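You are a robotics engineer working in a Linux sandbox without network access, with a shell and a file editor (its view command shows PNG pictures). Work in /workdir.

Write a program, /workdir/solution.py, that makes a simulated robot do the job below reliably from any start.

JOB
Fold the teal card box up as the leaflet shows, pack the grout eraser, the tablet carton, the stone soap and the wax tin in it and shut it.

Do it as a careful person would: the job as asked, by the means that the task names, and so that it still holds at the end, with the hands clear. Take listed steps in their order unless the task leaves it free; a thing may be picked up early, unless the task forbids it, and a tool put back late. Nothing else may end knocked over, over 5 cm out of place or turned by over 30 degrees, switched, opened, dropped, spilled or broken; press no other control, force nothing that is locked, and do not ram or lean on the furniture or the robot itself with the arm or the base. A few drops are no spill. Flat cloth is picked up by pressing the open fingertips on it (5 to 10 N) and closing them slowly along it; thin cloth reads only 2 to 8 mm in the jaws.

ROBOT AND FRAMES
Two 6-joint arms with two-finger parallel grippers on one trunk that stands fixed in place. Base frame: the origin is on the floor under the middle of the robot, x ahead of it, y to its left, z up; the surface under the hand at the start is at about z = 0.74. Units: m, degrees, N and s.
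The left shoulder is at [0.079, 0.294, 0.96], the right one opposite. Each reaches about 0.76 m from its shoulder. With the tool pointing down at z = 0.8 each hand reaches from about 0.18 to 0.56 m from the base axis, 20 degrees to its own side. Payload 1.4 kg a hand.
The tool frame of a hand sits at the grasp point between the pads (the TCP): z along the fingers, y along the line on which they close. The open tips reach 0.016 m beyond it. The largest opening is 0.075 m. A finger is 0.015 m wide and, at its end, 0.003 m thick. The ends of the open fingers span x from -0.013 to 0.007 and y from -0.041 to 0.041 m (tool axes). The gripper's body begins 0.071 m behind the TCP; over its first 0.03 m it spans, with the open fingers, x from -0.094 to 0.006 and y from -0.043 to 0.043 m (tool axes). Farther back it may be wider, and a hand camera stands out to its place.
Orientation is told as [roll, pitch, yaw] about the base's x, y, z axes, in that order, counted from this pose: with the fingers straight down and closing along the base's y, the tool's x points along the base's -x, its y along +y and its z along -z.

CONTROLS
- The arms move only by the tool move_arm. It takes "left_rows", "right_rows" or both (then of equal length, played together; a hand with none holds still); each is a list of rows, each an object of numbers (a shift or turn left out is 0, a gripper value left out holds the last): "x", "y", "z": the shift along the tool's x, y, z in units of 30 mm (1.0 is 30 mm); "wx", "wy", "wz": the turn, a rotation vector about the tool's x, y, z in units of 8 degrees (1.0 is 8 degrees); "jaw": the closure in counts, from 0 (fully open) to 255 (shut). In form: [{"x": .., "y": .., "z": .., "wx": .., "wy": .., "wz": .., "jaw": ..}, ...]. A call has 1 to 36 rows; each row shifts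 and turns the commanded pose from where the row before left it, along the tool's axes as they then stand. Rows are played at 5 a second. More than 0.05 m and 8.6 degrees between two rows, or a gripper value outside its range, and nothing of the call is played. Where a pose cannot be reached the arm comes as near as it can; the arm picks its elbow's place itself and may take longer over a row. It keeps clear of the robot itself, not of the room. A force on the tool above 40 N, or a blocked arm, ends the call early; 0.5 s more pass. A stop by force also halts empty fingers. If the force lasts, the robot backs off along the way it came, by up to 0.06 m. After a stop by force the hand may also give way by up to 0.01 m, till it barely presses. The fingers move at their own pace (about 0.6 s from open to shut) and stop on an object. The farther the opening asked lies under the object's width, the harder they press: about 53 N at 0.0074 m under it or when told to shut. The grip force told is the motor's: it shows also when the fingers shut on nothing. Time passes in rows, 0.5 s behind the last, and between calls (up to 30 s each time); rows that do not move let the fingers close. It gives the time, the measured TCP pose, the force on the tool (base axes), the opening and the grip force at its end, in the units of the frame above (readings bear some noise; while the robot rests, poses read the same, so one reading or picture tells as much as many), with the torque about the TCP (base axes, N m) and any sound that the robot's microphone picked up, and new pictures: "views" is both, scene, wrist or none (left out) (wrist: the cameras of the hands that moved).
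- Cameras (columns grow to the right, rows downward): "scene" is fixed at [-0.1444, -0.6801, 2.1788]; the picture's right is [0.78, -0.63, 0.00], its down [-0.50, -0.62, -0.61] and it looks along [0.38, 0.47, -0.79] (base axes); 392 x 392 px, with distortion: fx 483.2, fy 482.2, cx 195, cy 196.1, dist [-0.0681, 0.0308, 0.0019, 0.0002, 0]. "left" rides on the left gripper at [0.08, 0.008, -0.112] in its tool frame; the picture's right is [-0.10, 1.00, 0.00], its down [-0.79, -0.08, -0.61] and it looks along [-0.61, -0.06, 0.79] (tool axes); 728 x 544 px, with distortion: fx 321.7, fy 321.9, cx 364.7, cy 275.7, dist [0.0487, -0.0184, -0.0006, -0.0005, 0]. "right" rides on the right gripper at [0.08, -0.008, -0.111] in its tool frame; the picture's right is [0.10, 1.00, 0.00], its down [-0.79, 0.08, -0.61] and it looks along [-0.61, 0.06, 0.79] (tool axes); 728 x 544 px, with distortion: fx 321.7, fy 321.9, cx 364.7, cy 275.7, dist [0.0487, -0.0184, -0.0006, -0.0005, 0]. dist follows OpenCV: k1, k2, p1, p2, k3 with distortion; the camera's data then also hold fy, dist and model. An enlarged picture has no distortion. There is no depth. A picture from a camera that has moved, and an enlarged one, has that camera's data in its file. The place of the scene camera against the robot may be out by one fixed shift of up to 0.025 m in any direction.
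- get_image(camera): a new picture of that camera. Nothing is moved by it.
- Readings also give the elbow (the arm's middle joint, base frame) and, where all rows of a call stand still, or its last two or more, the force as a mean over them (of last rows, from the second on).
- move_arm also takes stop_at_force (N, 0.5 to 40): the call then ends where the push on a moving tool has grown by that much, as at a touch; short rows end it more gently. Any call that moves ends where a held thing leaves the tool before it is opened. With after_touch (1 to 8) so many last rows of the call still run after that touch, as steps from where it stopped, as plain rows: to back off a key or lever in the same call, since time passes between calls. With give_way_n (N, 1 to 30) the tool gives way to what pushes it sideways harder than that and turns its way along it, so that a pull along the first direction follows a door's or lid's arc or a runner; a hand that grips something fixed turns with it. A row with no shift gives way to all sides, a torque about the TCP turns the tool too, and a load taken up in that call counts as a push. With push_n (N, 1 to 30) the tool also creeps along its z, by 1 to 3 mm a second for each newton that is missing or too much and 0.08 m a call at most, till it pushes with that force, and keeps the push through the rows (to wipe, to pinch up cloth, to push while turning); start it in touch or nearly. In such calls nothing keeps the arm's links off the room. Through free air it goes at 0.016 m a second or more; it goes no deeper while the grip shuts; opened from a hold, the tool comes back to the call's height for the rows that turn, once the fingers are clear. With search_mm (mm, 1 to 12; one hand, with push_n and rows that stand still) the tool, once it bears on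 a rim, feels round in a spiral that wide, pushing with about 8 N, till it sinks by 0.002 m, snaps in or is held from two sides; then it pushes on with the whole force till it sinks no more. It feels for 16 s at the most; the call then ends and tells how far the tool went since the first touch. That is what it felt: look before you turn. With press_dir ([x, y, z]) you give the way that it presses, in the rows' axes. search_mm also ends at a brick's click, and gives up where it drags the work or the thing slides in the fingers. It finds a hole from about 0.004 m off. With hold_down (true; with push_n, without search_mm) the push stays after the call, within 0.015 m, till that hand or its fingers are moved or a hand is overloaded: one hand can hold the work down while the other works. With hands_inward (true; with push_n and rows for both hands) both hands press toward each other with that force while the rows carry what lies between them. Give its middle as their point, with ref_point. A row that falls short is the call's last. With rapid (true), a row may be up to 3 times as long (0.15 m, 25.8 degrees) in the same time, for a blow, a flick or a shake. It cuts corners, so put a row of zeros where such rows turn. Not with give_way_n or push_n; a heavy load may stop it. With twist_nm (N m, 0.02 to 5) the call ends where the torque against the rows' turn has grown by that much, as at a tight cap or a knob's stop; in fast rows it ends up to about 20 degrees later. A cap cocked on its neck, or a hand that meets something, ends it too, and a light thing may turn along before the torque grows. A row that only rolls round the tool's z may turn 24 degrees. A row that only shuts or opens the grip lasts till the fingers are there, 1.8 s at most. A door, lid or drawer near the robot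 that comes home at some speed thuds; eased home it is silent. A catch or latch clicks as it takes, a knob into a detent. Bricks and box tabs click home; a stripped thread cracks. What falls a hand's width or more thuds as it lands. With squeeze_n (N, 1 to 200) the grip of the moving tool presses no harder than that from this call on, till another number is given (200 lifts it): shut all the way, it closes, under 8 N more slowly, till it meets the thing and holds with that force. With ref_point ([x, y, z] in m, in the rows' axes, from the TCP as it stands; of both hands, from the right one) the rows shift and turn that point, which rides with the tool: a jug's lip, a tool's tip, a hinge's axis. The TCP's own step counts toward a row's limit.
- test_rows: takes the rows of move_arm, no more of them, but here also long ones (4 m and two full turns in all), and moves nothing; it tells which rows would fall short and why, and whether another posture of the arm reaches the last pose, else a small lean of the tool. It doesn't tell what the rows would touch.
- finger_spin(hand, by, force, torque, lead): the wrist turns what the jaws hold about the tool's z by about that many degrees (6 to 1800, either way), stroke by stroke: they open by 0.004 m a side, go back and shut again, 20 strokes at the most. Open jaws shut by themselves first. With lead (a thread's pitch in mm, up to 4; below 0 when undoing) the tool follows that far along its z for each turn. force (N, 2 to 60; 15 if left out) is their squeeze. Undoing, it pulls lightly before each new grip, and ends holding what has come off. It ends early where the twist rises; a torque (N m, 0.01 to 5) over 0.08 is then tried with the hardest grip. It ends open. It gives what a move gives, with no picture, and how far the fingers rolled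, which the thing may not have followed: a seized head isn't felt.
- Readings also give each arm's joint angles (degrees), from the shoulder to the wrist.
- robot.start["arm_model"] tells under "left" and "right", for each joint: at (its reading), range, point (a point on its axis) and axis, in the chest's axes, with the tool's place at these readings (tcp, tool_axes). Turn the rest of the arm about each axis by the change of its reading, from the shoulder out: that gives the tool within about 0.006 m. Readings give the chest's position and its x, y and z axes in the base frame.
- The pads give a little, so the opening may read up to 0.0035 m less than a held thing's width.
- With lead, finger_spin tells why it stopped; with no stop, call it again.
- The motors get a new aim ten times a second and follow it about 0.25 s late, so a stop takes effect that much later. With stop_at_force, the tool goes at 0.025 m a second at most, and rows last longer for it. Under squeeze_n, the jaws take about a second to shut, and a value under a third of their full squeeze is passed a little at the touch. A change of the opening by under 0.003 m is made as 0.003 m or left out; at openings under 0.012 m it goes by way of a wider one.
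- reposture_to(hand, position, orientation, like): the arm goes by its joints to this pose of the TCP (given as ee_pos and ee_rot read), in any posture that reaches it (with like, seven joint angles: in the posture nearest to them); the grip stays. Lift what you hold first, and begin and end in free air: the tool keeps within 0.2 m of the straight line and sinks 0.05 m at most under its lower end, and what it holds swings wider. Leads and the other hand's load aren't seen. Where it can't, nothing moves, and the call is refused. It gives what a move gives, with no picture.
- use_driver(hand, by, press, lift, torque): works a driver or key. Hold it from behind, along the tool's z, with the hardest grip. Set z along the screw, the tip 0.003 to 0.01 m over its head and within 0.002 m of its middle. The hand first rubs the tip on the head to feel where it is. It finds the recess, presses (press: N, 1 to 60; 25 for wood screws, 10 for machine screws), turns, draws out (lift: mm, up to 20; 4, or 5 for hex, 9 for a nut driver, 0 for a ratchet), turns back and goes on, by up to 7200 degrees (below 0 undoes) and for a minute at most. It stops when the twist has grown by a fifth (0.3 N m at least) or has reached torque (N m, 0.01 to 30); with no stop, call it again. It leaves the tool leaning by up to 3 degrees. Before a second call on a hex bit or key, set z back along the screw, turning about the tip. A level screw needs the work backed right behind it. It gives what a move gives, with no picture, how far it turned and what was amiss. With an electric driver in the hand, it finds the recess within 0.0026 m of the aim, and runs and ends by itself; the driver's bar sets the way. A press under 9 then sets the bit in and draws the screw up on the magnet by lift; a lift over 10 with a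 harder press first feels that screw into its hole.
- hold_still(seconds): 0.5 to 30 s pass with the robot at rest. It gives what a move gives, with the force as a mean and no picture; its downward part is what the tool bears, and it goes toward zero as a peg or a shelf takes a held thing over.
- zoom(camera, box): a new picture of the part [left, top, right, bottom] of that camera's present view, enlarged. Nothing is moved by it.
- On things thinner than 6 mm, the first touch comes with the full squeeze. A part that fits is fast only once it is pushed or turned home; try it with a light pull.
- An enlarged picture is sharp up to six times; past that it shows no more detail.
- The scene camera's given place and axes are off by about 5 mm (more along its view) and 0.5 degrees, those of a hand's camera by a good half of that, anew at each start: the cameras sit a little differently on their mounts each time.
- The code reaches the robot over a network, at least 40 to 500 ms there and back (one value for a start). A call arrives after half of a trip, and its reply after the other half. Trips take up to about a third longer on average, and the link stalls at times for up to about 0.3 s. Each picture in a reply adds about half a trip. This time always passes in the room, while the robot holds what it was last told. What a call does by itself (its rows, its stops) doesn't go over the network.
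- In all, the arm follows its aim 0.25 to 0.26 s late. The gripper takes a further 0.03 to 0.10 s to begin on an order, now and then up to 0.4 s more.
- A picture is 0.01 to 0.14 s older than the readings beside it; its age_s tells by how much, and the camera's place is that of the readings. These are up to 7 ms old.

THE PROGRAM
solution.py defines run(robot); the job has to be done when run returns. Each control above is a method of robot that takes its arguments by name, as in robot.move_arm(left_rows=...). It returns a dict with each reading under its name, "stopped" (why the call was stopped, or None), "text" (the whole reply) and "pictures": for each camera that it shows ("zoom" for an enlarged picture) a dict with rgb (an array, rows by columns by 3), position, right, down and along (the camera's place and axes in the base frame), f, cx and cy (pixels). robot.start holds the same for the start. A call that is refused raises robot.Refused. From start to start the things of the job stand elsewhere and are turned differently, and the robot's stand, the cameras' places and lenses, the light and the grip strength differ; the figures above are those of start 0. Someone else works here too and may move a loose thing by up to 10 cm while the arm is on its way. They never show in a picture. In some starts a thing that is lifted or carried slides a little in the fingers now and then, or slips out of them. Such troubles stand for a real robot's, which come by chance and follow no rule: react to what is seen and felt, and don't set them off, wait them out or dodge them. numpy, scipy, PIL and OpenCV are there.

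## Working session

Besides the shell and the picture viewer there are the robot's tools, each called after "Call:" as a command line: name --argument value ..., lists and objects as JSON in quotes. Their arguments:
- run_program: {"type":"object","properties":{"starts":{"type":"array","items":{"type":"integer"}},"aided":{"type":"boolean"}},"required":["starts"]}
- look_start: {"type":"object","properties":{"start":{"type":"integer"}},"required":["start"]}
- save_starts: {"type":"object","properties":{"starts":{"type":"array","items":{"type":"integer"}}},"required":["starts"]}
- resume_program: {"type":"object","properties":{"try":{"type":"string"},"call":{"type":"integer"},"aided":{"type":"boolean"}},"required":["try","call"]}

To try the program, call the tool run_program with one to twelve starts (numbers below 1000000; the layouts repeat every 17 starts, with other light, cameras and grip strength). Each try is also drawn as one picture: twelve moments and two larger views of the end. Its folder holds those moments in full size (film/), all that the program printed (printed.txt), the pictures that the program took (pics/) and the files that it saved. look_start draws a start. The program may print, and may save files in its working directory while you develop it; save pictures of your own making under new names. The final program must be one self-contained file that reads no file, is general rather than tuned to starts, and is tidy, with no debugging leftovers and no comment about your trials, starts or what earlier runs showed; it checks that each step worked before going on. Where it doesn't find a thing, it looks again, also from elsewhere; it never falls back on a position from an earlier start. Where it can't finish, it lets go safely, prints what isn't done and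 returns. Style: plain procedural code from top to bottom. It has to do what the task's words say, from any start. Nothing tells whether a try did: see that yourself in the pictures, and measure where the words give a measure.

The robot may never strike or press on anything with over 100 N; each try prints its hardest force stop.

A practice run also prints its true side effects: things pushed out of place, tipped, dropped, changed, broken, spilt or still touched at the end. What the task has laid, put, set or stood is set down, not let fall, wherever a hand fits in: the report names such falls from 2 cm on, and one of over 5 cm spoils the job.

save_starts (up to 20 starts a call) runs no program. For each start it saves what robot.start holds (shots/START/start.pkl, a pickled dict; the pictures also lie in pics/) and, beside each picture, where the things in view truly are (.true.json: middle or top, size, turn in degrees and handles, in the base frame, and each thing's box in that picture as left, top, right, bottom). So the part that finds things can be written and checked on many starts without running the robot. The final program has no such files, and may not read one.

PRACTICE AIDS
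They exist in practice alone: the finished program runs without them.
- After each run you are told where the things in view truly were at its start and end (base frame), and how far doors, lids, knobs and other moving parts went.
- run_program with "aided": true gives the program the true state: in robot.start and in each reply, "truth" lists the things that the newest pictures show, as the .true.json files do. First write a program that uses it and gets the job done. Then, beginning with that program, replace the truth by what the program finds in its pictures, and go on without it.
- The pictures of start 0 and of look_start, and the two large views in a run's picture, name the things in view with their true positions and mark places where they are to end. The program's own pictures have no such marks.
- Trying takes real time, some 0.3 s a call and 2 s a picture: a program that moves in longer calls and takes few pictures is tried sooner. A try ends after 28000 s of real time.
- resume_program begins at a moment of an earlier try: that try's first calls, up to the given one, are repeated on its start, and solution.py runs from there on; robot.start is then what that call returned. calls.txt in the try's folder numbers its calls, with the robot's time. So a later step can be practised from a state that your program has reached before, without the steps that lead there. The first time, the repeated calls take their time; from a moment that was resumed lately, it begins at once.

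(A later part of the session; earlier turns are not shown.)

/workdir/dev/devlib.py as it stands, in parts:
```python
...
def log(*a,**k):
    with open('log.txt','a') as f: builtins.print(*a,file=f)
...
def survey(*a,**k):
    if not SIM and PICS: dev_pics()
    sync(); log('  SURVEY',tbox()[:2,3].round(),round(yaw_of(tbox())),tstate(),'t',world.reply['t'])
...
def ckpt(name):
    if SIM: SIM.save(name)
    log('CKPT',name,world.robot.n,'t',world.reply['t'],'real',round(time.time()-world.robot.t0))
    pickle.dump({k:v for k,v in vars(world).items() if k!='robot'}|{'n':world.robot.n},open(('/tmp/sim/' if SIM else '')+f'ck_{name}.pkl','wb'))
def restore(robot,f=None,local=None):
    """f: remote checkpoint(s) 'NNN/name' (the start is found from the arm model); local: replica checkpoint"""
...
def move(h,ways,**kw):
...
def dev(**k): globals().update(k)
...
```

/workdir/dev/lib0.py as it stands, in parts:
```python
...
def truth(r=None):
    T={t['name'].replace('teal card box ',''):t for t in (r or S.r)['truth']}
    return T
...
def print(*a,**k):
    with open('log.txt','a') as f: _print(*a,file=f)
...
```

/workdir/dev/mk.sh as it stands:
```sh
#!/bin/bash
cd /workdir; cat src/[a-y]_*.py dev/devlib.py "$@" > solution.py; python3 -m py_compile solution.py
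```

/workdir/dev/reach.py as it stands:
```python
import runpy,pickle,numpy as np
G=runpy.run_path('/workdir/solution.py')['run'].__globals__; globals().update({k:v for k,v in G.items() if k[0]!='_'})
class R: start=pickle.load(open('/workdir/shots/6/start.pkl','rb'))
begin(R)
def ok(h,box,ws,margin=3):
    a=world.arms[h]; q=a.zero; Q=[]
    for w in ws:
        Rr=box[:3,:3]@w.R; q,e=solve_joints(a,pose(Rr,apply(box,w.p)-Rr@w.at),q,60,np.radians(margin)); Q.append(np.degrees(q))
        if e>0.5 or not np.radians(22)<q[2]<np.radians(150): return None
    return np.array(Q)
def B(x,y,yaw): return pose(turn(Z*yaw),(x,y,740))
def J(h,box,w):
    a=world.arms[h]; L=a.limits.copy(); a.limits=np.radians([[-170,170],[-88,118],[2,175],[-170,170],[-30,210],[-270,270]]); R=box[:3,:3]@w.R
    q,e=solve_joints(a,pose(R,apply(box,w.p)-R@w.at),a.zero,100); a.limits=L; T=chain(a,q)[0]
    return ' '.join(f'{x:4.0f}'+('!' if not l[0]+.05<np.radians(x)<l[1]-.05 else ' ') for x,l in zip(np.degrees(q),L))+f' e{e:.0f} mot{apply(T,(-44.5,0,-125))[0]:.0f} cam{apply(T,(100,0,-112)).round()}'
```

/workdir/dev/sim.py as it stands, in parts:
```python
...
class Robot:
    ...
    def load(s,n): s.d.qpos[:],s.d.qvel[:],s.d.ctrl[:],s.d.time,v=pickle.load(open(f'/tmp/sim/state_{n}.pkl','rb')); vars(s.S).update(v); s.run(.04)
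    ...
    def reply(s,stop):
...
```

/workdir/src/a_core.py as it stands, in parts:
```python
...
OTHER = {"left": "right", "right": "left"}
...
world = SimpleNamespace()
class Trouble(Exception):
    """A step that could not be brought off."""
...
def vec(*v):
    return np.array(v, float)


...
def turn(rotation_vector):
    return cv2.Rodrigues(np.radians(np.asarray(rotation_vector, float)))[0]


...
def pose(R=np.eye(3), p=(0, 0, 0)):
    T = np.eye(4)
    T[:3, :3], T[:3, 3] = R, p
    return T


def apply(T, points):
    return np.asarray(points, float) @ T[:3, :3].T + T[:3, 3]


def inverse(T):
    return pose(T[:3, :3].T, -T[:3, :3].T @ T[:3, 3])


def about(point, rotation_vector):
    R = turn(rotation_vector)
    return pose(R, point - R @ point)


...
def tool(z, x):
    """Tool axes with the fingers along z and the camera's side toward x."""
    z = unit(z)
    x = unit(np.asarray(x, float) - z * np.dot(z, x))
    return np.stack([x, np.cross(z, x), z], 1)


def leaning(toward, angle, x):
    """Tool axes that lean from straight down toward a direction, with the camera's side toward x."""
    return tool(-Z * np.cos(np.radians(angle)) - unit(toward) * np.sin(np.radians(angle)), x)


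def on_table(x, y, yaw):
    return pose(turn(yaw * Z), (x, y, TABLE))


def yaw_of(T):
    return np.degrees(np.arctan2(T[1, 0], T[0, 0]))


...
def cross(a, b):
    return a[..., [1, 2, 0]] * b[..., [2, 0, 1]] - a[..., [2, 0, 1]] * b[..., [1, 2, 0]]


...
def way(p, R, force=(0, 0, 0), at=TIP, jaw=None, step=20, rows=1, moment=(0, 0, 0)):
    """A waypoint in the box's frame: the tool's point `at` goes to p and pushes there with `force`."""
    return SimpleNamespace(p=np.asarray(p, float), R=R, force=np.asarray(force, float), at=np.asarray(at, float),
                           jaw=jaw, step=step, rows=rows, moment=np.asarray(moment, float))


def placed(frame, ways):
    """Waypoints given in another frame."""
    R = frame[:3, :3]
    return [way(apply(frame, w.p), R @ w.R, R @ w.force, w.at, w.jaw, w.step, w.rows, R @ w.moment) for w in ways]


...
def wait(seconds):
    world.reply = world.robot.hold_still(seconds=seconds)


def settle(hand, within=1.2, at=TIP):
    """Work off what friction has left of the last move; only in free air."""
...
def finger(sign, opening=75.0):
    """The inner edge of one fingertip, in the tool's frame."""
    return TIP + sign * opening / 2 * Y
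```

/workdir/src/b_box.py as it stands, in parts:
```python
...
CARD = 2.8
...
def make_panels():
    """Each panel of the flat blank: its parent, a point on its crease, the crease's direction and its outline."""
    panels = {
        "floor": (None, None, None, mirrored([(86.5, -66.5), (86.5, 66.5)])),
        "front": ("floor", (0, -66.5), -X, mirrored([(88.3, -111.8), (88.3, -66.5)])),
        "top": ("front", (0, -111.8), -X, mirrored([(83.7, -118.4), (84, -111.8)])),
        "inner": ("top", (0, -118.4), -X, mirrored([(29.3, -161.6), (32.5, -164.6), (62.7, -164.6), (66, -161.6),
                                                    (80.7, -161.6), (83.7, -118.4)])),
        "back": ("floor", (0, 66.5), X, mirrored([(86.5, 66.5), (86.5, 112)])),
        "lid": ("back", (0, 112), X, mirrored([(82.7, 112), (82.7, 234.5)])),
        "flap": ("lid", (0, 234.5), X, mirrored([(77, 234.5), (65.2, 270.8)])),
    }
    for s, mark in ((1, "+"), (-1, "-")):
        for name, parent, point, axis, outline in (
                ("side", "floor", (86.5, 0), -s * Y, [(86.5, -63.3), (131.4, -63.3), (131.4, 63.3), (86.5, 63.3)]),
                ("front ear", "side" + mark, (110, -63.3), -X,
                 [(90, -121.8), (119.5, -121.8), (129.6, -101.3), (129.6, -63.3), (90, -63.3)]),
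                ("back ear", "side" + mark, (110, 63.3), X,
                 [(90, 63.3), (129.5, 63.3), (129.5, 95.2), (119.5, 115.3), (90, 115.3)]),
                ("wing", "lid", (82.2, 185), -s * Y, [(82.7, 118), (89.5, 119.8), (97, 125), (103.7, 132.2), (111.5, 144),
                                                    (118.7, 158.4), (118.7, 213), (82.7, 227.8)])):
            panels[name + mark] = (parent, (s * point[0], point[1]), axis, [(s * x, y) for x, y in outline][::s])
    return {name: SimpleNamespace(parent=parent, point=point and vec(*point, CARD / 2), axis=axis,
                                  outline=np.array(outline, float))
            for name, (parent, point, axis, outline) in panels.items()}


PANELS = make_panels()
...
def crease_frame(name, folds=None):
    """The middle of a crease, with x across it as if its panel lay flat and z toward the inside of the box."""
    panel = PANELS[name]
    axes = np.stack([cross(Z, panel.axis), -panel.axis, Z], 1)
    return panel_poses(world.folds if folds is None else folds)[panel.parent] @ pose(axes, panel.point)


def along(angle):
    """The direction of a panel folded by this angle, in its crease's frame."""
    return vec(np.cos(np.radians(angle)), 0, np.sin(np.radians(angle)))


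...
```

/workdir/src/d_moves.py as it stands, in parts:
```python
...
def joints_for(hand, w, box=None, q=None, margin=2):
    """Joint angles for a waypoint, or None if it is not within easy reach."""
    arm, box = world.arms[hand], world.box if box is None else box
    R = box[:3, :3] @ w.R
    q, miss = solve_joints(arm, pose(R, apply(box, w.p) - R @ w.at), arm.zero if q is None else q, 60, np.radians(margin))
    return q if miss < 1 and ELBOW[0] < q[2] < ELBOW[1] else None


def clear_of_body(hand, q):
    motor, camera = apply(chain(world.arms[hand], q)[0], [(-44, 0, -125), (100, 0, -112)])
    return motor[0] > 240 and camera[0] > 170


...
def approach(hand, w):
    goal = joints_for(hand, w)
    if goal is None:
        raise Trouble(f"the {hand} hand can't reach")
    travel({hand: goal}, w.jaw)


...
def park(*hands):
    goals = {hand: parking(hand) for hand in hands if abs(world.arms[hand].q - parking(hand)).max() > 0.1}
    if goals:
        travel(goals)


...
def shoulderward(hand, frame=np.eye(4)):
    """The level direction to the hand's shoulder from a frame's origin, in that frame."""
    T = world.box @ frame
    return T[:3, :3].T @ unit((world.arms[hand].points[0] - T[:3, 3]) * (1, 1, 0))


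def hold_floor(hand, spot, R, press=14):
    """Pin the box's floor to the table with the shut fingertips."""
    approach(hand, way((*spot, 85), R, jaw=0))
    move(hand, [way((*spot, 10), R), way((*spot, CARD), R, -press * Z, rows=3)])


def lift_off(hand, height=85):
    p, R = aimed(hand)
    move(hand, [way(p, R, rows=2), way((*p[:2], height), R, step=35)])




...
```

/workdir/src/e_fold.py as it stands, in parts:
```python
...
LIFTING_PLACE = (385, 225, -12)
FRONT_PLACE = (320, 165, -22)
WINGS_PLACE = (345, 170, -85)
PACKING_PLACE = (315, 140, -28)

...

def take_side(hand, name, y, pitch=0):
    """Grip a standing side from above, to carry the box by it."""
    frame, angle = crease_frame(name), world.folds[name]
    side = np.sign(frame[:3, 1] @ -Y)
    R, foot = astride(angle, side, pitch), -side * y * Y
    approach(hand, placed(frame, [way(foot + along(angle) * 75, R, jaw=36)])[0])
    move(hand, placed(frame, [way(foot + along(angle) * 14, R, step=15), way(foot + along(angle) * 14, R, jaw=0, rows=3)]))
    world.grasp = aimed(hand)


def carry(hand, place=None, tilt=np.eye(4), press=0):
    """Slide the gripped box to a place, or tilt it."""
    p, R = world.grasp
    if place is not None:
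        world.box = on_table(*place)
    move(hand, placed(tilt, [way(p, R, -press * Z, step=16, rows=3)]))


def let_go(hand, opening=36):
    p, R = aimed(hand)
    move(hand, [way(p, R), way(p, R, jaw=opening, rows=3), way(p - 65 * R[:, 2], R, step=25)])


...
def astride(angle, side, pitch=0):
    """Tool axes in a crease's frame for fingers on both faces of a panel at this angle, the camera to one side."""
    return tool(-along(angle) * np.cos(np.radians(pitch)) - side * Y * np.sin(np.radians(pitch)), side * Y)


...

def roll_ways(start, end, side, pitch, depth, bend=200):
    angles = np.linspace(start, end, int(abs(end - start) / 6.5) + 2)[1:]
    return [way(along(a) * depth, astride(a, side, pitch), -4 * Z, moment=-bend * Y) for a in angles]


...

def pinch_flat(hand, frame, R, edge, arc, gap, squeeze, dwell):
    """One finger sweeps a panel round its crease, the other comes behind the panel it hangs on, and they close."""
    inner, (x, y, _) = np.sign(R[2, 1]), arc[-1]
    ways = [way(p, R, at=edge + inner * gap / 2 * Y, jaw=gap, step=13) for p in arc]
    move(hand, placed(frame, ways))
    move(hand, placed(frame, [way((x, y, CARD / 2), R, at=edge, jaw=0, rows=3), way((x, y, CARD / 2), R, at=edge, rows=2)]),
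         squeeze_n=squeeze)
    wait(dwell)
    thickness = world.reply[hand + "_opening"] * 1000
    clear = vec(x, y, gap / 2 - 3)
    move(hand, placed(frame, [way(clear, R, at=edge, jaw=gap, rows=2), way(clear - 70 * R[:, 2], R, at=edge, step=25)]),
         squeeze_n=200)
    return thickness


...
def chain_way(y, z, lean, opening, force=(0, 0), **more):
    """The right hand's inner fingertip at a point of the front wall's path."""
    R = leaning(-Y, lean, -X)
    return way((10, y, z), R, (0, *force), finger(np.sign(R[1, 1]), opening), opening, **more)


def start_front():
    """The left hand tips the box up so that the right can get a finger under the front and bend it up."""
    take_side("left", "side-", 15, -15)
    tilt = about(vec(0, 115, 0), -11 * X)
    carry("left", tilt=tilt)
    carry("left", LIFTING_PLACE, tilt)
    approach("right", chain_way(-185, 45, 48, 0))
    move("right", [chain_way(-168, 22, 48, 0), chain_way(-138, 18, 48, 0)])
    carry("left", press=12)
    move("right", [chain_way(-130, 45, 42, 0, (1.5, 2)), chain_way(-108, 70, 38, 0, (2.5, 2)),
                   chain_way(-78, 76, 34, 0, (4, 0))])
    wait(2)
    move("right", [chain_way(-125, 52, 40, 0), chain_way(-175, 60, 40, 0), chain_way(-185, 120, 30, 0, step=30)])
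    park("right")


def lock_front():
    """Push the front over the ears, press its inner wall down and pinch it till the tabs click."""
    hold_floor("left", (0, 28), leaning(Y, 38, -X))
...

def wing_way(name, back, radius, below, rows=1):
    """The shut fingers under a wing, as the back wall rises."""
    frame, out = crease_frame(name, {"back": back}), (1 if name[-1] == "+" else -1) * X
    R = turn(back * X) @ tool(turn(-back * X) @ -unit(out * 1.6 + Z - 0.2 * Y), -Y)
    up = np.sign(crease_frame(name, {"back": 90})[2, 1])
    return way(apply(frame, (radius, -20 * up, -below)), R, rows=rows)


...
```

```bash
cd /workdir; python3 - <<'E'
p='src/e_fold.py'; s=open(p).read()
a=s.index('def wing_way'); s=s[:a]+'''def back_way(back, out, below, force=0):
    """The left hand's shut fingers under the lid's edge near its hinge, as the back wall rises."""
    T = about(PANELS["back"].point, back * X)
    R = tool(vec(1.6, 0.2, -1), T[:3, :3] @ -Y)
    return way(apply(T, (-82 - out, 134, -below)), R, force * T[:3, 2], jaw=0)


def raise_back():
    """The right hand tips the box up so that the left can get under the lid and raise the back wall."""
    take_side("right", "side+", 0, 8)
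    tilt = about(vec(0, -66.5, 0), 14 * X)
    carry("right", tilt=tilt)
    under = placed(tilt, [back_way(0, *spot) for spot in ((55, -10), (45, 26), (-4, 28))])
    approach("left", under[0])
    move("left", under[1:])
    carry("right", press=14)
    move("left", [back_way(back, -8, below, force) for back, below, force in ((40, 20, 3), (60, 14, 4), (78, 8, 5), (92, 3, 6))])
    wait(3)
    move("left", [back_way(70, -6, 14), back_way(50, -4, 22), back_way(50, 50, 14)])
    park("left")
    let_go("right")
'''
open(p,'w').write(s)
E
cat > dev/k3.py <<'E'
def run(robot):
    restore(robot,local='bears'); dev(QUIET=1,HIDE=('front','top','inner','front ear+','front ear-','back ear+','back ear-','side+','side-'))
    dev(QUIET=0,SPLIT=1,VIEW=dict(eye=(-.5,1,.9),at=(0,40,70),span=450))
    raise_back(); survey(); ckpt('back')
E
dev/mk.sh dev/k3.py && timeout 500 python3 dev/sim.py 1 335 340 -82 2>&1 | cut -c1-200 | sed 's/r.f+.floor:[0-9]* r.f-.floor:[0-9]*//'
```

```text
97 take_side r [87 0 15] e[1 -1 -2] r[0 0 0] F[0 1 2] w36 g0 | box -0,-0,-0 z-0 t0  | 
98 take_side r [87 0 15] e[1 0 -2] r[0 0 0] F[0 1 2] w3 g53 | box 1,0,0 z0 t0  | r.f+/side+:27 r.f-/side+:31
99 carry r [87 -6 31] e[0 -3 -2] r[0 0 0] F[-2 2 -3] w3 g53 | box 0,-6,0 z16 t14 back:-3 lid:-2 | r.f+/side+:28 r.f-/side+:32
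101 raise_back l [-127 134 23] e[2 -2 -3] r[0 0 0] F[0 -3 2] w-3 g38 | box 0,-6,0 z16 t14 back:-3 lid:-2 | r.f+/side+:30 r.f-/side+:29
102 raise_back l [-78 135 21] e[-4 3 -1] r[1 1 0] F[-1 3 -3] w-3 g38 | box 6,-1,-1 z15 t14 wing-:2 | r.f+/side+:30 r.f-/side+:30 l.f-/wing-:12
103 carry r [87 0 15] e[7 -3 -2] r[0 -1 -1] F[3 -3 17] w3 g53 | box 7,0,-1 z2 t1 back:17 wing-:14 lid:8 | l.f-/wing-:4 r.f+/side+:50 r.f-/side+:50
104 raise_back l [-74 132 28] e[-11 -1 -3] r[-1 1 1] F[-5 -1 -3] w-3 g38 | box 7,1,-2 z3 t2 back:19 wing-:36 lid:10 | l.f-/wing-:6 r.f+/side+:49 r.f-/side+:37
105 raise_back l [-74 114 52] e[-8 -5 -4] r[-2 1 1] F[-3 4 -4] w-3 g38 | box 7,0,-1 z3 t2 back:34 wing-:54 lid:13 | l.f-/wing-:5 r.f+/side+:48 r.f-/side+:36 l.f+/wing-:2
106 raise_back l [-74 90 65] e[-10 -4 -6] r[-2 2 1] F[-3 6 -4] w-3 g38 | box 8,-1,-0 z3 t2 back:56 wing-:58 lid:10 | l.f+/wing-:8 l.f-/wing-:6 r.f+/side+:48 r.f-/side+:36
107 raise_back l [-74 69 69] e[-13 -3 -8] r[-2 3 1] F[-4 8 -3] w-3 g39 | box 10,-5,2 z2 t1 back:69 wing-:56 lid:13 | l.f+/wing-:8 l.f-/wing-:6 r.f+/side+:45 r.f-/side+:37
109 raise_back l [-76 104 60] e[-12 1 -8] r[0 3 1] F[-4 -3 2] w-3 g38 | box 10,-4,1 z2 t1 back:45 wing-:52 lid:4 | l.f+/wing-:5 l.f-/wing-:4 r.f+/side+:47 r.f-/side+:37
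110 raise_back l [-78 128 38] e[-10 -2 -6] r[-1 2 1] F[-3 -3 2] w-3 g38 | box 9,-3,0 z2 t1 back:31 wing-:42 lid:-4 | l.f-/wing-:3 r.f+/side+:45 r.f-/side+:36
111 raise_back l [-132 122 43] e[-2 -1 0] r[0 0 0] F[-1 -3 3] w-3 g38 | box 9,-3,0 z-0 t0 back:36 wing-:31 | l.f-/wing-:2 r.f+/side+:32 r.f-/side+:30
113 let_go r [87 0 15] e[7 -3 -3] r[-1 -1 0] F[2 -1 2] w3 g53 | box 7,-2,0 z0 t0 back:35 wing-:31 | r.f+/side+:29 r.f-/side+:30
114 let_go r [87 0 15] e[5 -2 -3] r[-1 -1 0] F[2 -1 2] w36 g0 | box 6,-2,0 z-0 t0 back:35 wing-:31 | r.f+/side+:27 r.f-/side+:31
115 let_go r [88 -9 80] e[-2 0 3] r[0 1 0] F[1 0 -2] w36 g0 | box 6,-2,0 z-0 t0 back:35 wing-:31 | 
  SURVEY [343. 164.] -85 box 0,0,0 z-0 t0 back:35 wing-:31 t 255.8
CKPT back 115 t 255.8 real 6
 sim 256 s real 6 s
```

```bash
cd /workdir; python3 - <<'E'
p='src/e_fold.py'; s=open(p).read()
a=s.index('def roll_ways'); b=s.index('def pinch_flat')
s=s[:a]+'''def bend(hand, name, top, dwell, pitch=15, offset=0, depth=21, stiffness=5):
    """Take a panel between the fingers and bend it far past upright against the table, as card springs back."""
    now, flat = crease_frame(name), crease_frame(name, {})
    side, angle = np.sign(shoulderward(hand, now)[1]), max(world.folds[name], 40)
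    foot, R, outer = offset * side * Y, astride(angle, side, pitch), np.sign(astride(90, side)[0, 1])

    def held(angle, load=0):
        return way(foot + along(angle) * depth, astride(angle, side, pitch), -(2 + load / 110) * Z, moment=-load * Y)

    if world.folds[name] < 36:
        low, tip, length = max(3 - now[2, 3] / 2, -10), finger(outer, 34), PANELS[name].length
        ways = [way(foot + (length + 17, 0, 40), R, at=tip, jaw=34), way(foot + (length + 13, 0, low), R, at=tip),
                way(foot + (length - 15, 0, low), R, at=tip, step=10), way(held(angle).p, R, jaw=10, rows=3)]
    else:
        ways = [way(foot + along(angle) * 75, R, jaw=36), way(held(angle).p, R, step=12)]
    ways = placed(now, ways + [way(held(angle).p, R, jaw=0, rows=2)])
    approach(hand, ways[0])
    angles = np.linspace(angle + 10, top, int((top - angle) / 6.5))
    move(hand, ways[1:] + placed(flat, [held(a, stiffness * a / 2) for a in angles]))
    wait(dwell)
    rest = 0.6 * top
    R = astride(rest, side, pitch)
    move(hand, placed(flat, [held(a) for a in np.linspace(top, rest, 9)[1:]])
         + placed(now, [way(held(rest).p, R), way(held(rest).p, R, jaw=30, rows=2), way(foot + along(rest) * 80, R)]))


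'''+s[b:]
s=s.replace('PACKING_PLACE =','LID_PLACE = (300, 310, -90)\nPACKING_PLACE =')
s=s.replace('(-4, 28)','(4, 28)').replace('back_way(back, -8,','back_way(back, 2,').replace('back_way(70, -6, 14), back_way(50, -4, 22)','back_way(70, 2, 14), back_way(50, 4, 22)')
open(p,'w').write(s)
p='src/b_box.py'; s=open(p).read()
s=s.replace('''                                  outline=np.array(outline, float))''','''                                  outline=np.array(outline, float),
                                  length=parent and (np.subtract(outline, point) @ cross(Z, axis)[:2]).max())''')
open(p,'w').write(s)
E
cat > dev/k3.py <<'E'
def run(robot):
    restore(robot,local='bears'); dev(QUIET=1,HIDE=('front','top','inner','front ear+','front ear-','back ear+','back ear-','side+','side-'))
    raise_back(); survey(); ckpt('back'); park('right')
    take_side('left','side-',0); carry('left',LID_PLACE); let_go('left'); survey()
    dev(QUIET=0,SPLIT=7,VIEW=dict(eye=(-1,.4,.5),at=(0,100,70),span=450))
    for n in ('wing-','wing+'):
        bend('left',n,156,20,offset=-10,depth=19); survey()
    ckpt('wings'); dev(QUIET=1,SPLIT=0)
    take_side('left','side-',0); carry('left',PACKING_PLACE); let_go('left'); survey(); ckpt('w2')
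    dev(QUIET=0,SPLIT=7)
    bend('left','flap',156,20,pitch=15,offset=18,depth=19,stiffness=7); survey(); ckpt('flap')
E
dev/mk.sh dev/k3.py && timeout 500 python3 dev/sim.py 1 335 340 -82 2>&1 | cut -c1-240 | sed 's/l.f[+-].\(wing.\|flap\):[0-9]*//g'
```

```text
  SURVEY [342. 165.] -84 box 0,0,0 z-0 t0 back:35 wing-:28 t 249.5
CKPT back 106 t 249.5 real 3
  SURVEY [301. 311.] -90 box 0,0,0 z-0 t0 back:34 wing-:28 t 261.0
113 bend l [-91 195 18] e[4 -6 -3] r[-2 0 1] F[1 1 1] w1 g53 | box 9,10,2 z38 t34 back:34 wing-:63 |  
114 bend l [-76 195 19] e[7 -5 -5] r[-1 -1 -1] F[2 0 6] w1 g53 | box 5,8,-1 z38 t34 back:34 wing-:110 |  
115 bend l [-65 195 9] e[1 -2 -1] r[-2 -1 0] F[0 -1 7] w1 g53 | box -6,10,-4 z39 t35 back:35 wing-:155 |   l.body/lid:79 l.cam/be+:10
117 bend l [-78 195 20] e[-2 -5 -1] r[-1 0 0] F[0 -1 0] w3 g53 | box -5,16,-1 z38 t34 back:34 wing-:102 lid:4 | l.body/lid:109   l.cam/be+:24 back/be+:1
118 bend l [-77 128 140] e[0 1 1] r[0 0 0] F[-1 6 -3] w30 g0 | box -0,6,0 z-0 t0 back:34 wing-:91 |  
  SURVEY [307. 312.] -90 box 0,0,0 z-0 t0 back:34 wing-:91 t 299.0
120 bend l [91 195 18] e[-2 -3 0] r[-1 0 0] F[0 1 2] w2 g53 | box -5,8,-1 z37 t34 back:34 wing-:91 wing+:64 |  
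121 bend l [76 195 19] e[-7 -5 -5] r[-1 1 1] F[-2 0 6] w1 g53 | box -5,2,1 z38 t34 back:34 wing-:91 wing+:109 |  
122 bend l [65 195 9] e[-2 -1 -2] r[-1 1 0] F[0 -1 8] w1 g53 | box 3,5,3 z39 t35 back:34 wing-:91 wing+:155 |   l.cam/be-:17 l.body/lid:33
124 bend l [78 195 20] e[-2 -5 -3] r[-1 1 0] F[0 -1 -1] w3 g53 | box -1,12,1 z38 t35 back:35 wing-:91 wing+:101 |   l.cam/be-:18 l.body/lid:92
125 bend l [77 129 140] e[0 1 1] r[0 0 0] F[1 6 -3] w30 g0 | box -0,2,-0 z-0 t0 back:34 wing-:91 wing+:91 |  
  SURVEY [310. 312.] -90 box 0,0,0 z-0 t0 back:34 wing-:91 wing+:91 t 337.2
CKPT wings 125 t 337.2 real 16
  SURVEY [315. 140.] -28 box 0,0,0 z-0 t0 back:34 wing-:91 wing+:91 t 347.0
CKPT w2 129 t 347.0 real 17
131 bend l [-18 243 18] e[0 1 -4] r[1 0 0] F[1 0 1] w1 g53 | box 1,14,0 z38 t34 back:33 wing-:91 flap:63 wing+:91 |  
132 bend l [-18 228 19] e[-7 -4 -4] r[-1 1 0] F[1 1 0] w1 g53 | box -5,4,-1 z37 t34 back:34 wing-:91 flap:108 wing+:91 |  
133 bend l [-18 217 9] e[3 -2 1] r[0 1 -1] F[-1 -2 10] w1 g53 | box -8,5,-5 z37 t34 back:34 wing-:91 flap:156 wing+:91 |   l.body/lid:57
135 bend l [-18 231 20] e[-1 -4 -2] r[-1 0 0] F[-2 -2 6] w3 g53 | box 3,6,-0 z38 t34 back:34 wing-:91 flap:100 wing+:91 |   l.body/lid:55 l.body/be+:3
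136 bend l [-18 157 159] e[1 0 1] r[0 0 0] F[0 1 -4] w30 g0 | box 7,-9,-0 z-0 t0 back:35 wing-:91 flap:93 wing+:91 |  
  SURVEY [316. 129.] -29 box 0,0,0 z-0 t0 back:35 wing-:91 flap:93 wing+:91 t 384.8
CKPT flap 136 t 384.8 real 22
 sim 385 s real 22 s
```

```bash
cd /workdir; cat > dev/laydata.py <<'E'
import json,glob,numpy as np
def layout(s):
    T={t['name']:t for p in glob.glob(f'/workdir/shots/{s}/pics/*.true.json') for t in json.load(open(p))['things']}
    return {n:(t['centre'][0]*1000,t['centre'][1]*1000,t['yaw']) for n,t in T.items() if 'centre' in t and 'yaw' in t}
if __name__=='__main__':
  for s in range(17):
    L=layout(s); x,y,a=L['grey goods tray']; c,sn=np.cos(np.radians(a)),np.sin(np.radians(a))
    C=sorted([(round(x+u*c-v*sn),round(y+u*sn+v*c)) for u in(-85,85) for v in(-110,110)],key=lambda p:-p[1])[:2]
    print(s,C,' '.join(f"{n.split()[1][:4]}({p[0]:.0f},{p[1]:.0f},{p[2]:.0f}|R{np.hypot(p[0]-60,p[1]+300):.0f})" for n,p in sorted(L.items()) if 'teal' not in n and 'tray' not in n and 'leaf' not in n))
E
python3 dev/laydata.py; python3 -c "
import json;T=json.load(open('/workdir/shots/1/pics/000_scene.true.json'))
for t in T['things']:
    if 'teal card box ' not in t['name']: print(t)"
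```

```text
0 [(363, 28), (529, -4)] eras(470,-54,-101|R478) soap(451,-152,-101|R418) cart(381,-138,-101|R360) tin(399,-40,169|R427)
1 [(420, -41), (639, -60)] eras(568,-175,175|R523) soap(469,-167,175|R430) cart(475,-95,175|R463) tin(574,-104,85|R550)
2 [(463, -38), (345, -161)] eras(494,-237,136|R439) soap(422,-167,136|R386) cart(472,-116,136|R451) tin(544,-185,46|R497)
3 [(440, 142), (251, 28)] eras(328,17,31|R415) soap(413,69,31|R511) cart(450,8,31|R497) tin(365,-44,-59|R398)
4 [(409, -8), (253, -74)] eras(360,-202,113|R316) soap(321,-110,113|R323) cart(388,-82,113|R394) tin(427,-174,23|R388)
5 [(410, -39), (568, -103)] eras(395,-206,68|R348) soap(433,-113,68|R417) cart(500,-140,68|R468) tin(462,-233,-22|R408)
6 [(415, -196), (632, -230)] eras(466,-254,-9|R409) soap(565,-269,-9|R506) cart(553,-340,-9|R495) tin(455,-325,-99|R396)
{'name': 'teal card box', 'centre': [0.42, 0.203, 0.741], 'size': [0.173, 0.133, 0.003], 'yaw': -64.0, 'tilt': 0, 'foot_top_z': [0.74, 0.743], 'box': [176, 236, 236, 295]}
{'name': 'grout eraser', 'centre': [0.568, -0.175, 0.753], 'size': [0.058, 0.03, 0.019], 'yaw': 175.0, 'tilt': 0, 'foot_top_z': [0.744, 0.763], 'box': [198, 156, 217, 169]}
{'name': 'tablet carton', 'centre': [0.475, -0.095, 0.753], 'size': [0.066, 0.042, 0.019], 'yaw': 175.0, 'tilt': 0, 'foot_top_z': [0.744, 0.763], 'box': [213, 174, 238, 193]}
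{'name': 'stone soap', 'centre': [0.469, -0.167, 0.753], 'size': [0.062, 0.038, 0.018], 'yaw': 175.0, 'tilt': 0, 'foot_top_z': [0.744, 0.762], 'box': [223, 163, 246, 179]}
{'name': 'wax tin', 'centre': [0.574, -0.104, 0.753], 'size': [0.044, 0.044, 0.019], 'yaw': 85.0, 'tilt': 0, 'foot_top_z': [0.744, 0.763], 'box': [190, 167, 203, 180]}
{'name': 'grey goods tray', 'centre': [0.522, -0.135, 0.746], 'size': [0.17, 0.22, 0.012], 'yaw': 85.0, 'tilt': 0, 'foot_top_z': [0.74, 0.752], 'box': [174, 151, 253, 200]}Traceback (most recent call last):
  File "/workdir/dev/laydata.py", line 7, in <module>
    L=layout(s); x,y,a=L['grey goods tray']; c,sn=np.cos(np.radians(a)),np.sin(np.radians(a))
                       ~^^^^^^^^^^^^^^^^^^^
KeyError: 'grey goods tray'
```

```bash
cd /workdir; cat dev/lay2.py; sed -i "s/L=layout(s); x,y,a=L\['grey goods tray'\]/L=layout(s); x,y,a=L.get('grey goods tray',(0,0,0))/; s/for s in range(17)/for s in range(7,17)/" dev/laydata.py; python3 dev/laydata.py
```

```text
import sys; sys.path.insert(0,'dev')
from reach import *
ims=[]
for n in range(17):
    st=pickle.load(open(f'shots/{n}/start.pkl','rb')); p=st['pictures']['scene']
    xs,ys=np.meshgrid(np.arange(800,100,-4.),np.arange(800,-450,-4.),indexing='ij')
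    px,ok_=project(p,apply(inverse(camera_pose(p)),np.stack([xs,ys,xs*0+740],-1)))
    im=cv2.remap(p['rgb'],px[...,0].astype('f4'),px[...,1].astype('f4'),cv2.INTER_LINEAR); im=np.clip(im*(150/np.percentile(im,80)),0,255).astype('u1').copy()
    for pl,c in (((335,340,-82),(255,0,0)),((385,325,-8),(255,255,0))):
        for P in PANELS.values():
            q=apply(on_table(*pl),np.c_[P.outline,P.outline[:,0]*0]); cv2.polylines(im,[np.c_[(800-q[:,1])/4,(800-q[:,0])/4].astype('i4')],True,c,1)
    cv2.putText(im,str(n),(3,14),0,.5,(255,255,255),1); ims.append(im)
ims+=[ims[0]*0]*3
cv2.imwrite('dev/o2.png',np.vstack([np.hstack(ims[i:i+4]) for i in range(0,20,4)])[...,::-1])
7 [(-85, 110), (85, 110)] eras(405,-84,36|R407) soap(486,-26,36|R507) cart(528,-84,36|R515) tin(447,-142,-54|R418)
8 [(451, -130), (342, -260)] eras(466,-206,-40|R417) soap(543,-270,-40|R484) cart(497,-325,-40|R438) tin(420,-261,-130|R362)
9 [(425, -92), (552, -206)] eras(354,-244,48|R299) soap(422,-170,48|R385) cart(475,-218,48|R423) tin(408,-292,-42|R348)
10 [(-85, 110), (85, 110)] eras(542,-214,136|R490) soap(470,-145,136|R438) cart(519,-93,136|R504) tin(591,-162,46|R549)
11 [(441, 16), (569, -96)] eras(373,-138,49|R352) soap(439,-62,49|R448) cart(493,-109,49|R473) tin(428,-185,-41|R386)
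12 [(315, 6), (452, -94)] eras(261,-152,54|R250) soap(319,-71,54|R346) cart(378,-113,54|R369) tin(319,-194,-36|R280)
13 [(482, -143), (377, -277)] eras(534,-337,142|R475) soap(455,-276,142|R396) cart(499,-219,142|R446) tin(578,-280,52|R518)
14 [(497, -68), (287, -132)] eras(475,-201,-163|R427) soap(379,-230,-163|R327) cart(359,-161,-163|R330) tin(454,-132,107|R428)
15 [(564, -13), (345, -25)] eras(511,-138,-177|R479) soap(411,-143,-177|R385) cart(407,-71,-177|R416) tin(507,-66,93|R505)
16 [(421, 24), (252, 9)] eras(377,-40,-85|R410) soap(386,-140,-85|R363) cart(315,-147,-85|R297) tin(305,-47,-175|R352)
```

```bash
cd /workdir; cat >> src/e_fold.py <<'E'


def lid_way(back, lid, reach, off=0, force=(0, 0), rows=1):
    """The left hand's shut fingers behind the lid, so far from its hinge; force is into the lid and along it."""
    frame = crease_frame("lid", {"back": back}) @ pose(turn(-lid * Y))
    R = leaning(Y, np.clip(170 - back - lid, 15, 65), -X)
    return way(apply(frame, (reach, 0, -3 - off)), R, frame[:3, :3] @ (force[1], 0, force[0]), jaw=0, rows=rows)


def get_behind_lid():
    back, lid = world.folds["back"], world.folds["lid"]
    start = lid_way(back, lid, 100, 10)
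    ways = [way(start.p + (0, 55, 25), start.R, jaw=0), way(start.p + (0, 45, 0), start.R), start]
    approach("left", ways[0])
    move("left", ways[1:])


def set_back():
    """Hold the back wall upright for a while, so that it springs back less."""
    hold_floor("right", (0, -10), leaning(-Y - 0.4 * X, 28, -Y))
    get_behind_lid()
    move("left", [lid_way(55, 8, 80, 0, (1.5, 0)), lid_way(72, 14, 55, 0, (3, 0)), lid_way(91, 18, 36, 0, (6, 0))])
    wait(12)
    move("left", [lid_way(70, 10, 50), lid_way(50, 2, 80, 12)])
    lift_off("right")


def front_way(y, z, force=0, rows=1):
    return way((0, y, z), leaning(-Y, 50, -X), force * Y, jaw=0, rows=rows)


def shut_lid():
    """The right hand stops the box and tucks the flap in while the left pushes the lid over."""
    approach("right", front_way(-100, 70))
    move("right", [front_way(-85, 32), front_way(-70, 32)])
    get_behind_lid()
    move("left", [lid_way(70, 12, 85, 0, (1.5, -0.5)), lid_way(88, 24, 55, 0, (3.5, -1)), lid_way(90, 38, 45, 0, (5, 0.5)),
                  lid_way(90, 55, 45, 0, (6, 1)), lid_way(90, 68, 48, 0, (6, 0))])
    move("right", [front_way(-76, 54), front_way(-56, 54, 2, rows=3)])
    move("left", [lid_way(90, 80, 50, 0, (9, 0), rows=3)])
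    move("right", [front_way(-85, 60), front_way(-90, 95)])
    move("left", [lid_way(90, 90, 55, 0, (12, 0), rows=2), lid_way(90, 90, 95, 0, (12, 3), rows=4)])
    wait(12)
    lift_off("left", 120)
E
sed -i 's/^PACKING_PLACE = .*/FLAP_PLACE = (315, 140, -28)\nPACKING_PLACES = [(315, 115, 0), (330, 235, 0)]/' src/e_fold.py
cat > src/f_pack.py <<'E'


# ---------------------------------------------------------------- packing

GOODS = {"tablet carton": SimpleNamespace(size=(66, 42, 19), slot=(-36, 25)),
         "stone soap": SimpleNamespace(size=(62, 38, 18), slot=(37, 28)),
         "grout eraser": SimpleNamespace(size=(58, 30, 19), slot=(-36, -24)),
         "wax tin": SimpleNamespace(size=(44, 44, 19), slot=(37, -22))}


def grips(hand, frame, yaws, pitch):
    """The most upright tool axes, with this pitch, for a grip across the y axis of a thing that lies at frame."""
    for tilt, yaw in product((0, 4, -4, 8, -8), yaws):
        R = turn(yaw * Z) @ turn(tilt * X) @ leaning(X, pitch, X)
        q = joints_for(hand, way((0, 0, 5), R), frame, margin=4)
        if q is not None and joints_for(hand, way((0, 0, 65), R), frame, q) is not None:
            return R, abs(tilt)
    return None


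def plan_packing(name, lying, box):
    """A hand, and tool axes for taking a thing and for setting it down, that tilt it as little as may be."""
    slot, round_one, plans = box @ pose(p=(*GOODS[name].slot, CARD)), name == "wax tin", []
    for hand in ("right", "left"):
        pitches = (0, 7, 14, 21, 28)
        takes = {p: grips(hand, lying, range(0, 360, 30 if round_one else 180), p) for p in pitches}
        puts = {p: grips(hand, slot, (0, 180, 30, -30, 150, 210)[:6 if round_one else 2], p) for p in pitches}
        for a, b in product(pitches, pitches):
            if takes[a] and puts[b] and abs(a - b) < 10:
                plans.append((abs(a - b) + 0.1 * a + takes[a][1] + puts[b][1], hand, takes[a][0], puts[b][0]))
        if plans:
            return min(plans, key=lambda plan: plan[0])[1:]
    return None


def pack(name):
    lying, width = world.goods[name], GOODS[name].size[1]
    plan = plan_packing(name, lying, world.box)
    if plan is None:
        raise Trouble(f"the {name} is out of reach")
    hand, take, put = plan
    park(OTHER[hand])
    frame = inverse(world.box) @ lying
    approach(hand, placed(frame, [way(65 * Z, take, jaw=min(width + 24, 75))])[0])
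    move(hand, placed(frame, [way(28 * Z, take)]))
    settle(hand)
    move(hand, placed(frame, [way(6 * Z, take, step=10), way(6 * Z, take, jaw=0, rows=5)]), squeeze_n=25)
    move(hand, placed(frame, [way(65 * Z, take)]))
    if abs(world.reply[hand + "_opening"] * 1000 - width + 1.5) > 5:
        raise Trouble(f"the {name} isn't in the fingers")
    slot = vec(*GOODS[name].slot, CARD)
    approach(hand, way(slot + 65 * Z, put))
    move(hand, [way(slot + 32 * Z, put)])
    settle(hand)
    move(hand, [way(slot + 6 * Z, put, step=10), way(slot + 6 * Z, put, jaw=width + 7, rows=3), way(slot + 75 * Z, put)],
         squeeze_n=200)
E
cat >> dev/devlib.py <<'E'
def dev_goods():
    world.goods={n:world.gauge@pose(turn(t['yaw']*Z),(t['centre'][0]*1000,t['centre'][1]*1000,t['centre'][2]*1000-GOODS[n].size[2]/2)) for n,t in world.truth.items() if n in GOODS}
def gstate():
    dev_goods(); return ' '.join(f"{n.split()[1]}{(inverse(world.box)@T)[:3,3].round()}{yaw_of(inverse(world.box)@T):.0f}t{world.truth[n].get('tilt')}" for n,T in world.goods.items())
ALL=('front','top','inner','front ear+','front ear-','back ear+','back ear-','side+','side-')
E
cat > dev/k4.py <<'E'
def run(robot):
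    restore(robot,local='flap'); dev(QUIET=1,HIDE=ALL)
    take_side('left','side-',0); carry('left',PACKING_PLACES[0]); let_go('left'); survey()
    dev(QUIET=0,SPLIT=1,VIEW=dict(eye=(1,.1,.4),at=(0,40,70),span=450))
    set_back(); park('left'); survey(); ckpt('set'); dev(QUIET=0,SPLIT=0,VIEW=None)
    for n in GOODS:
        dev_goods(); pack(n); survey(); log(gstate())
    ckpt('packed')
E
dev/mk.sh dev/k4.py && timeout 500 python3 dev/sim.py 1 335 340 -82 2>&1 | cut -c1-220 | sed 's/r.f[+-].floor:[0-9]*//g; s/wing.:9. //g; s/flap:9. //' | grep -v "^[0-9]* pack.* | $"
```

```text
 sim 390 s real 0 s
Traceback (most recent call last):
  File "/workdir/dev/sim.py", line 147, in <module>
    try: G['run'](r)
         ~~~~~~~~^^^
  File "/workdir/solution.py", line 1050, in run
    take_side('left','side-',0); carry('left',PACKING_PLACES[0]); let_go('left'); survey()
                                 ~~~~~^^^^^^^^^^^^^^^^^^^^^^^^^^
  File "/workdir/solution.py", line 689, in carry
    move(hand, placed(tilt, [way(p, R, -press * Z, step=16, rows=3)]))
    ~~~~^^^^^^^^^^^^^^^^^^^^^^^^^^^^^^^^^^^^^^^^^^^^^^^^^^^^^^^^^^^^^^
  File "/workdir/solution.py", line 1002, in move
    try: _move(h,part,**kw)
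         ~~~~~^^^^^^^^^^^^^
  File "/workdir/solution.py", line 271, in move
    raise Trouble(f"the {hand} hand can't reach")
<run_path>.Trouble: the left hand can't reach
```

```bash
cd /workdir; python3 - <<'E'
p='src/e_fold.py'; s=open(p).read()
a=s.index('def take_side'); b=s.index('def let_go')
s=s[:a]+'''def side_grip(name, y=0, pitch=0, camera=-Y):
    """A grip from above on a standing side."""
    frame, angle = crease_frame(name), world.folds[name]
    R = astride(angle, np.sign(frame[:3, 1] @ camera), pitch)
    return placed(frame, [way(along(angle) * 14 + y * frame[1, :3], R)])[0]


def take(hand, grip):
    approach(hand, way(grip.p - 60 * grip.R[:, 2], grip.R, jaw=36))
    move(hand, [way(grip.p, grip.R, step=15), way(grip.p, grip.R, jaw=0, rows=3)])


def carry(hand, grip, tilt=np.eye(4), press=0):
    """Bring the gripped box to where world.box says, tilted or pressed down."""
    move(hand, placed(tilt, [way(grip.p, grip.R, -press * Z, step=16, rows=3)]))


def move_box(place):
    """Slide the box to a place by one of its sides, in stages if the wrist can't turn that far."""
    now = vec(*world.box[:2, 3], yaw_of(world.box))
    for share, name, camera, pitch in product((1, 0.5), ("side-", "side+"), (-Y, Y), (0, 12)):
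        grip, q = side_grip(name, 0, pitch, camera), None
        stages = [on_table(*now + (place - now) * s) for s in np.linspace(0, share, 4)]
        if all((q := joints_for("left", grip, box, q, 6)) is not None and clear_of_body("left", q) for box in stages):
            take("left", grip)
            world.box = stages[-1]
            carry("left", grip)
            return let_go("left")
    raise Trouble("no grip on the box will carry it")


'''+s[b:]
s=s.replace('''    take_side("left", "side-", 15, -15)
    tilt = about(vec(0, 115, 0), -11 * X)
    carry("left", tilt=tilt)
    carry("left", LIFTING_PLACE, tilt)
''','''    grip, tilt = side_grip("side-", 15, -15), about(vec(0, 115, 0), -11 * X)
    take("left", grip)
    carry("left", grip, tilt)
    world.box = on_table(*LIFTING_PLACE)
    carry("left", grip, tilt)
''').replace('carry("left", press=12)','carry("left", grip, press=12)').replace('''chain_way(-185, 120, 30, 0, step=30)])
    park("right")
''','''chain_way(-185, 120, 30, 0, step=30)])
    park("right")
    world.box = on_table(*FRONT_PLACE)
    carry("left", grip)
    let_go("left")
''')
s=s.replace('''    take_side("right", "side+", 0, 8)
    tilt = about(vec(0, -66.5, 0), 14 * X)
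    carry("right", tilt=tilt)
''','''    grip, tilt = side_grip("side+", 0, 8), about(vec(0, -66.5, 0), 14 * X)
    take("right", grip)
    carry("right", grip, tilt)
''').replace('carry("right", press=14)','carry("right", grip, press=14)')
open(p,'w').write(s)
p='src/f_pack.py'; s=open(p).read()
s=s.replace('hand, take, put = plan','hand, pick, put = plan').replace('Z, take','Z, pick')
open(p,'w').write(s)
E
sed -i "s/take_side('left','side-',0); carry('left',PACKING_PLACES\[0\]); let_go('left')/move_box(PACKING_PLACES[0])/" dev/k4.py
dev/mk.sh dev/k4.py && timeout 500 python3 dev/sim.py 1 335 340 -82 2>&1 | cut -c1-220 | sed 's/r.f[+-].floor:[0-9]*//g; s/wing.:9. //g; s/flap:9. //' | grep -v "^[0-9]* pack.* | $"
```

```text
  SURVEY [316. 116.] 0 box 0,0,0 z-0 t0 back:35 t 392.8
142 hold_floor r [0 -10 10] e[91 -62 48] r[-1 -8 -19] F[9 -25 22] w-3 g35 | box -0,-0,-0 z-0 t0 back:35 | l.body/r.f+:39 l.link3/r.body:8 l.link4/r.body:31 hh-10
   TEXT force
143 hold_floor r [0 -10 3] e[86 -61 43] r[-2 -7 -18] F[0 0 0] w-3 g38 | box -1,-0,1 z-0 t0 back:35 | l.link4/r.body:18 l.body/r.f+:33 l.f+/wing+:1 r.f-/front:21 hh-0
 sim 399 s real 2 s
Traceback (most recent call last):
  File "/workdir/dev/sim.py", line 147, in <module>
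    try: G['run'](r)
         ~~~~~~~~^^^
  File "/workdir/solution.py", line 1069, in run
    set_back(); park('left'); survey(); ckpt('set'); dev(QUIET=0,SPLIT=0,VIEW=None)
    ~~~~~~~~^^
  File "/workdir/solution.py", line 873, in set_back
    hold_floor("right", (0, -10), leaning(-Y - 0.4 * X, 28, -Y))
    ~~~~~~~~~~^^^^^^^^^^^^^^^^^^^^^^^^^^^^^^^^^^^^^^^^^^^^^^^^^^
  File "/workdir/solution.py", line 608, in hold_floor
    move(hand, [way((*spot, 10), R), way((*spot, CARD), R, -press * Z, rows=3)])
    ~~~~^^^^^^^^^^^^^^^^^^^^^^^^^^^^^^^^^^^^^^^^^^^^^^^^^^^^^^^^^^^^^^^^^^^^^^^^
  File "/workdir/solution.py", line 1019, in move
    try: _move(h,part,**kw)
         ~~~~~^^^^^^^^^^^^^
  File "/workdir/solution.py", line 274, in move
    raise Trouble(stopped)
<run_path>.Trouble: force
```

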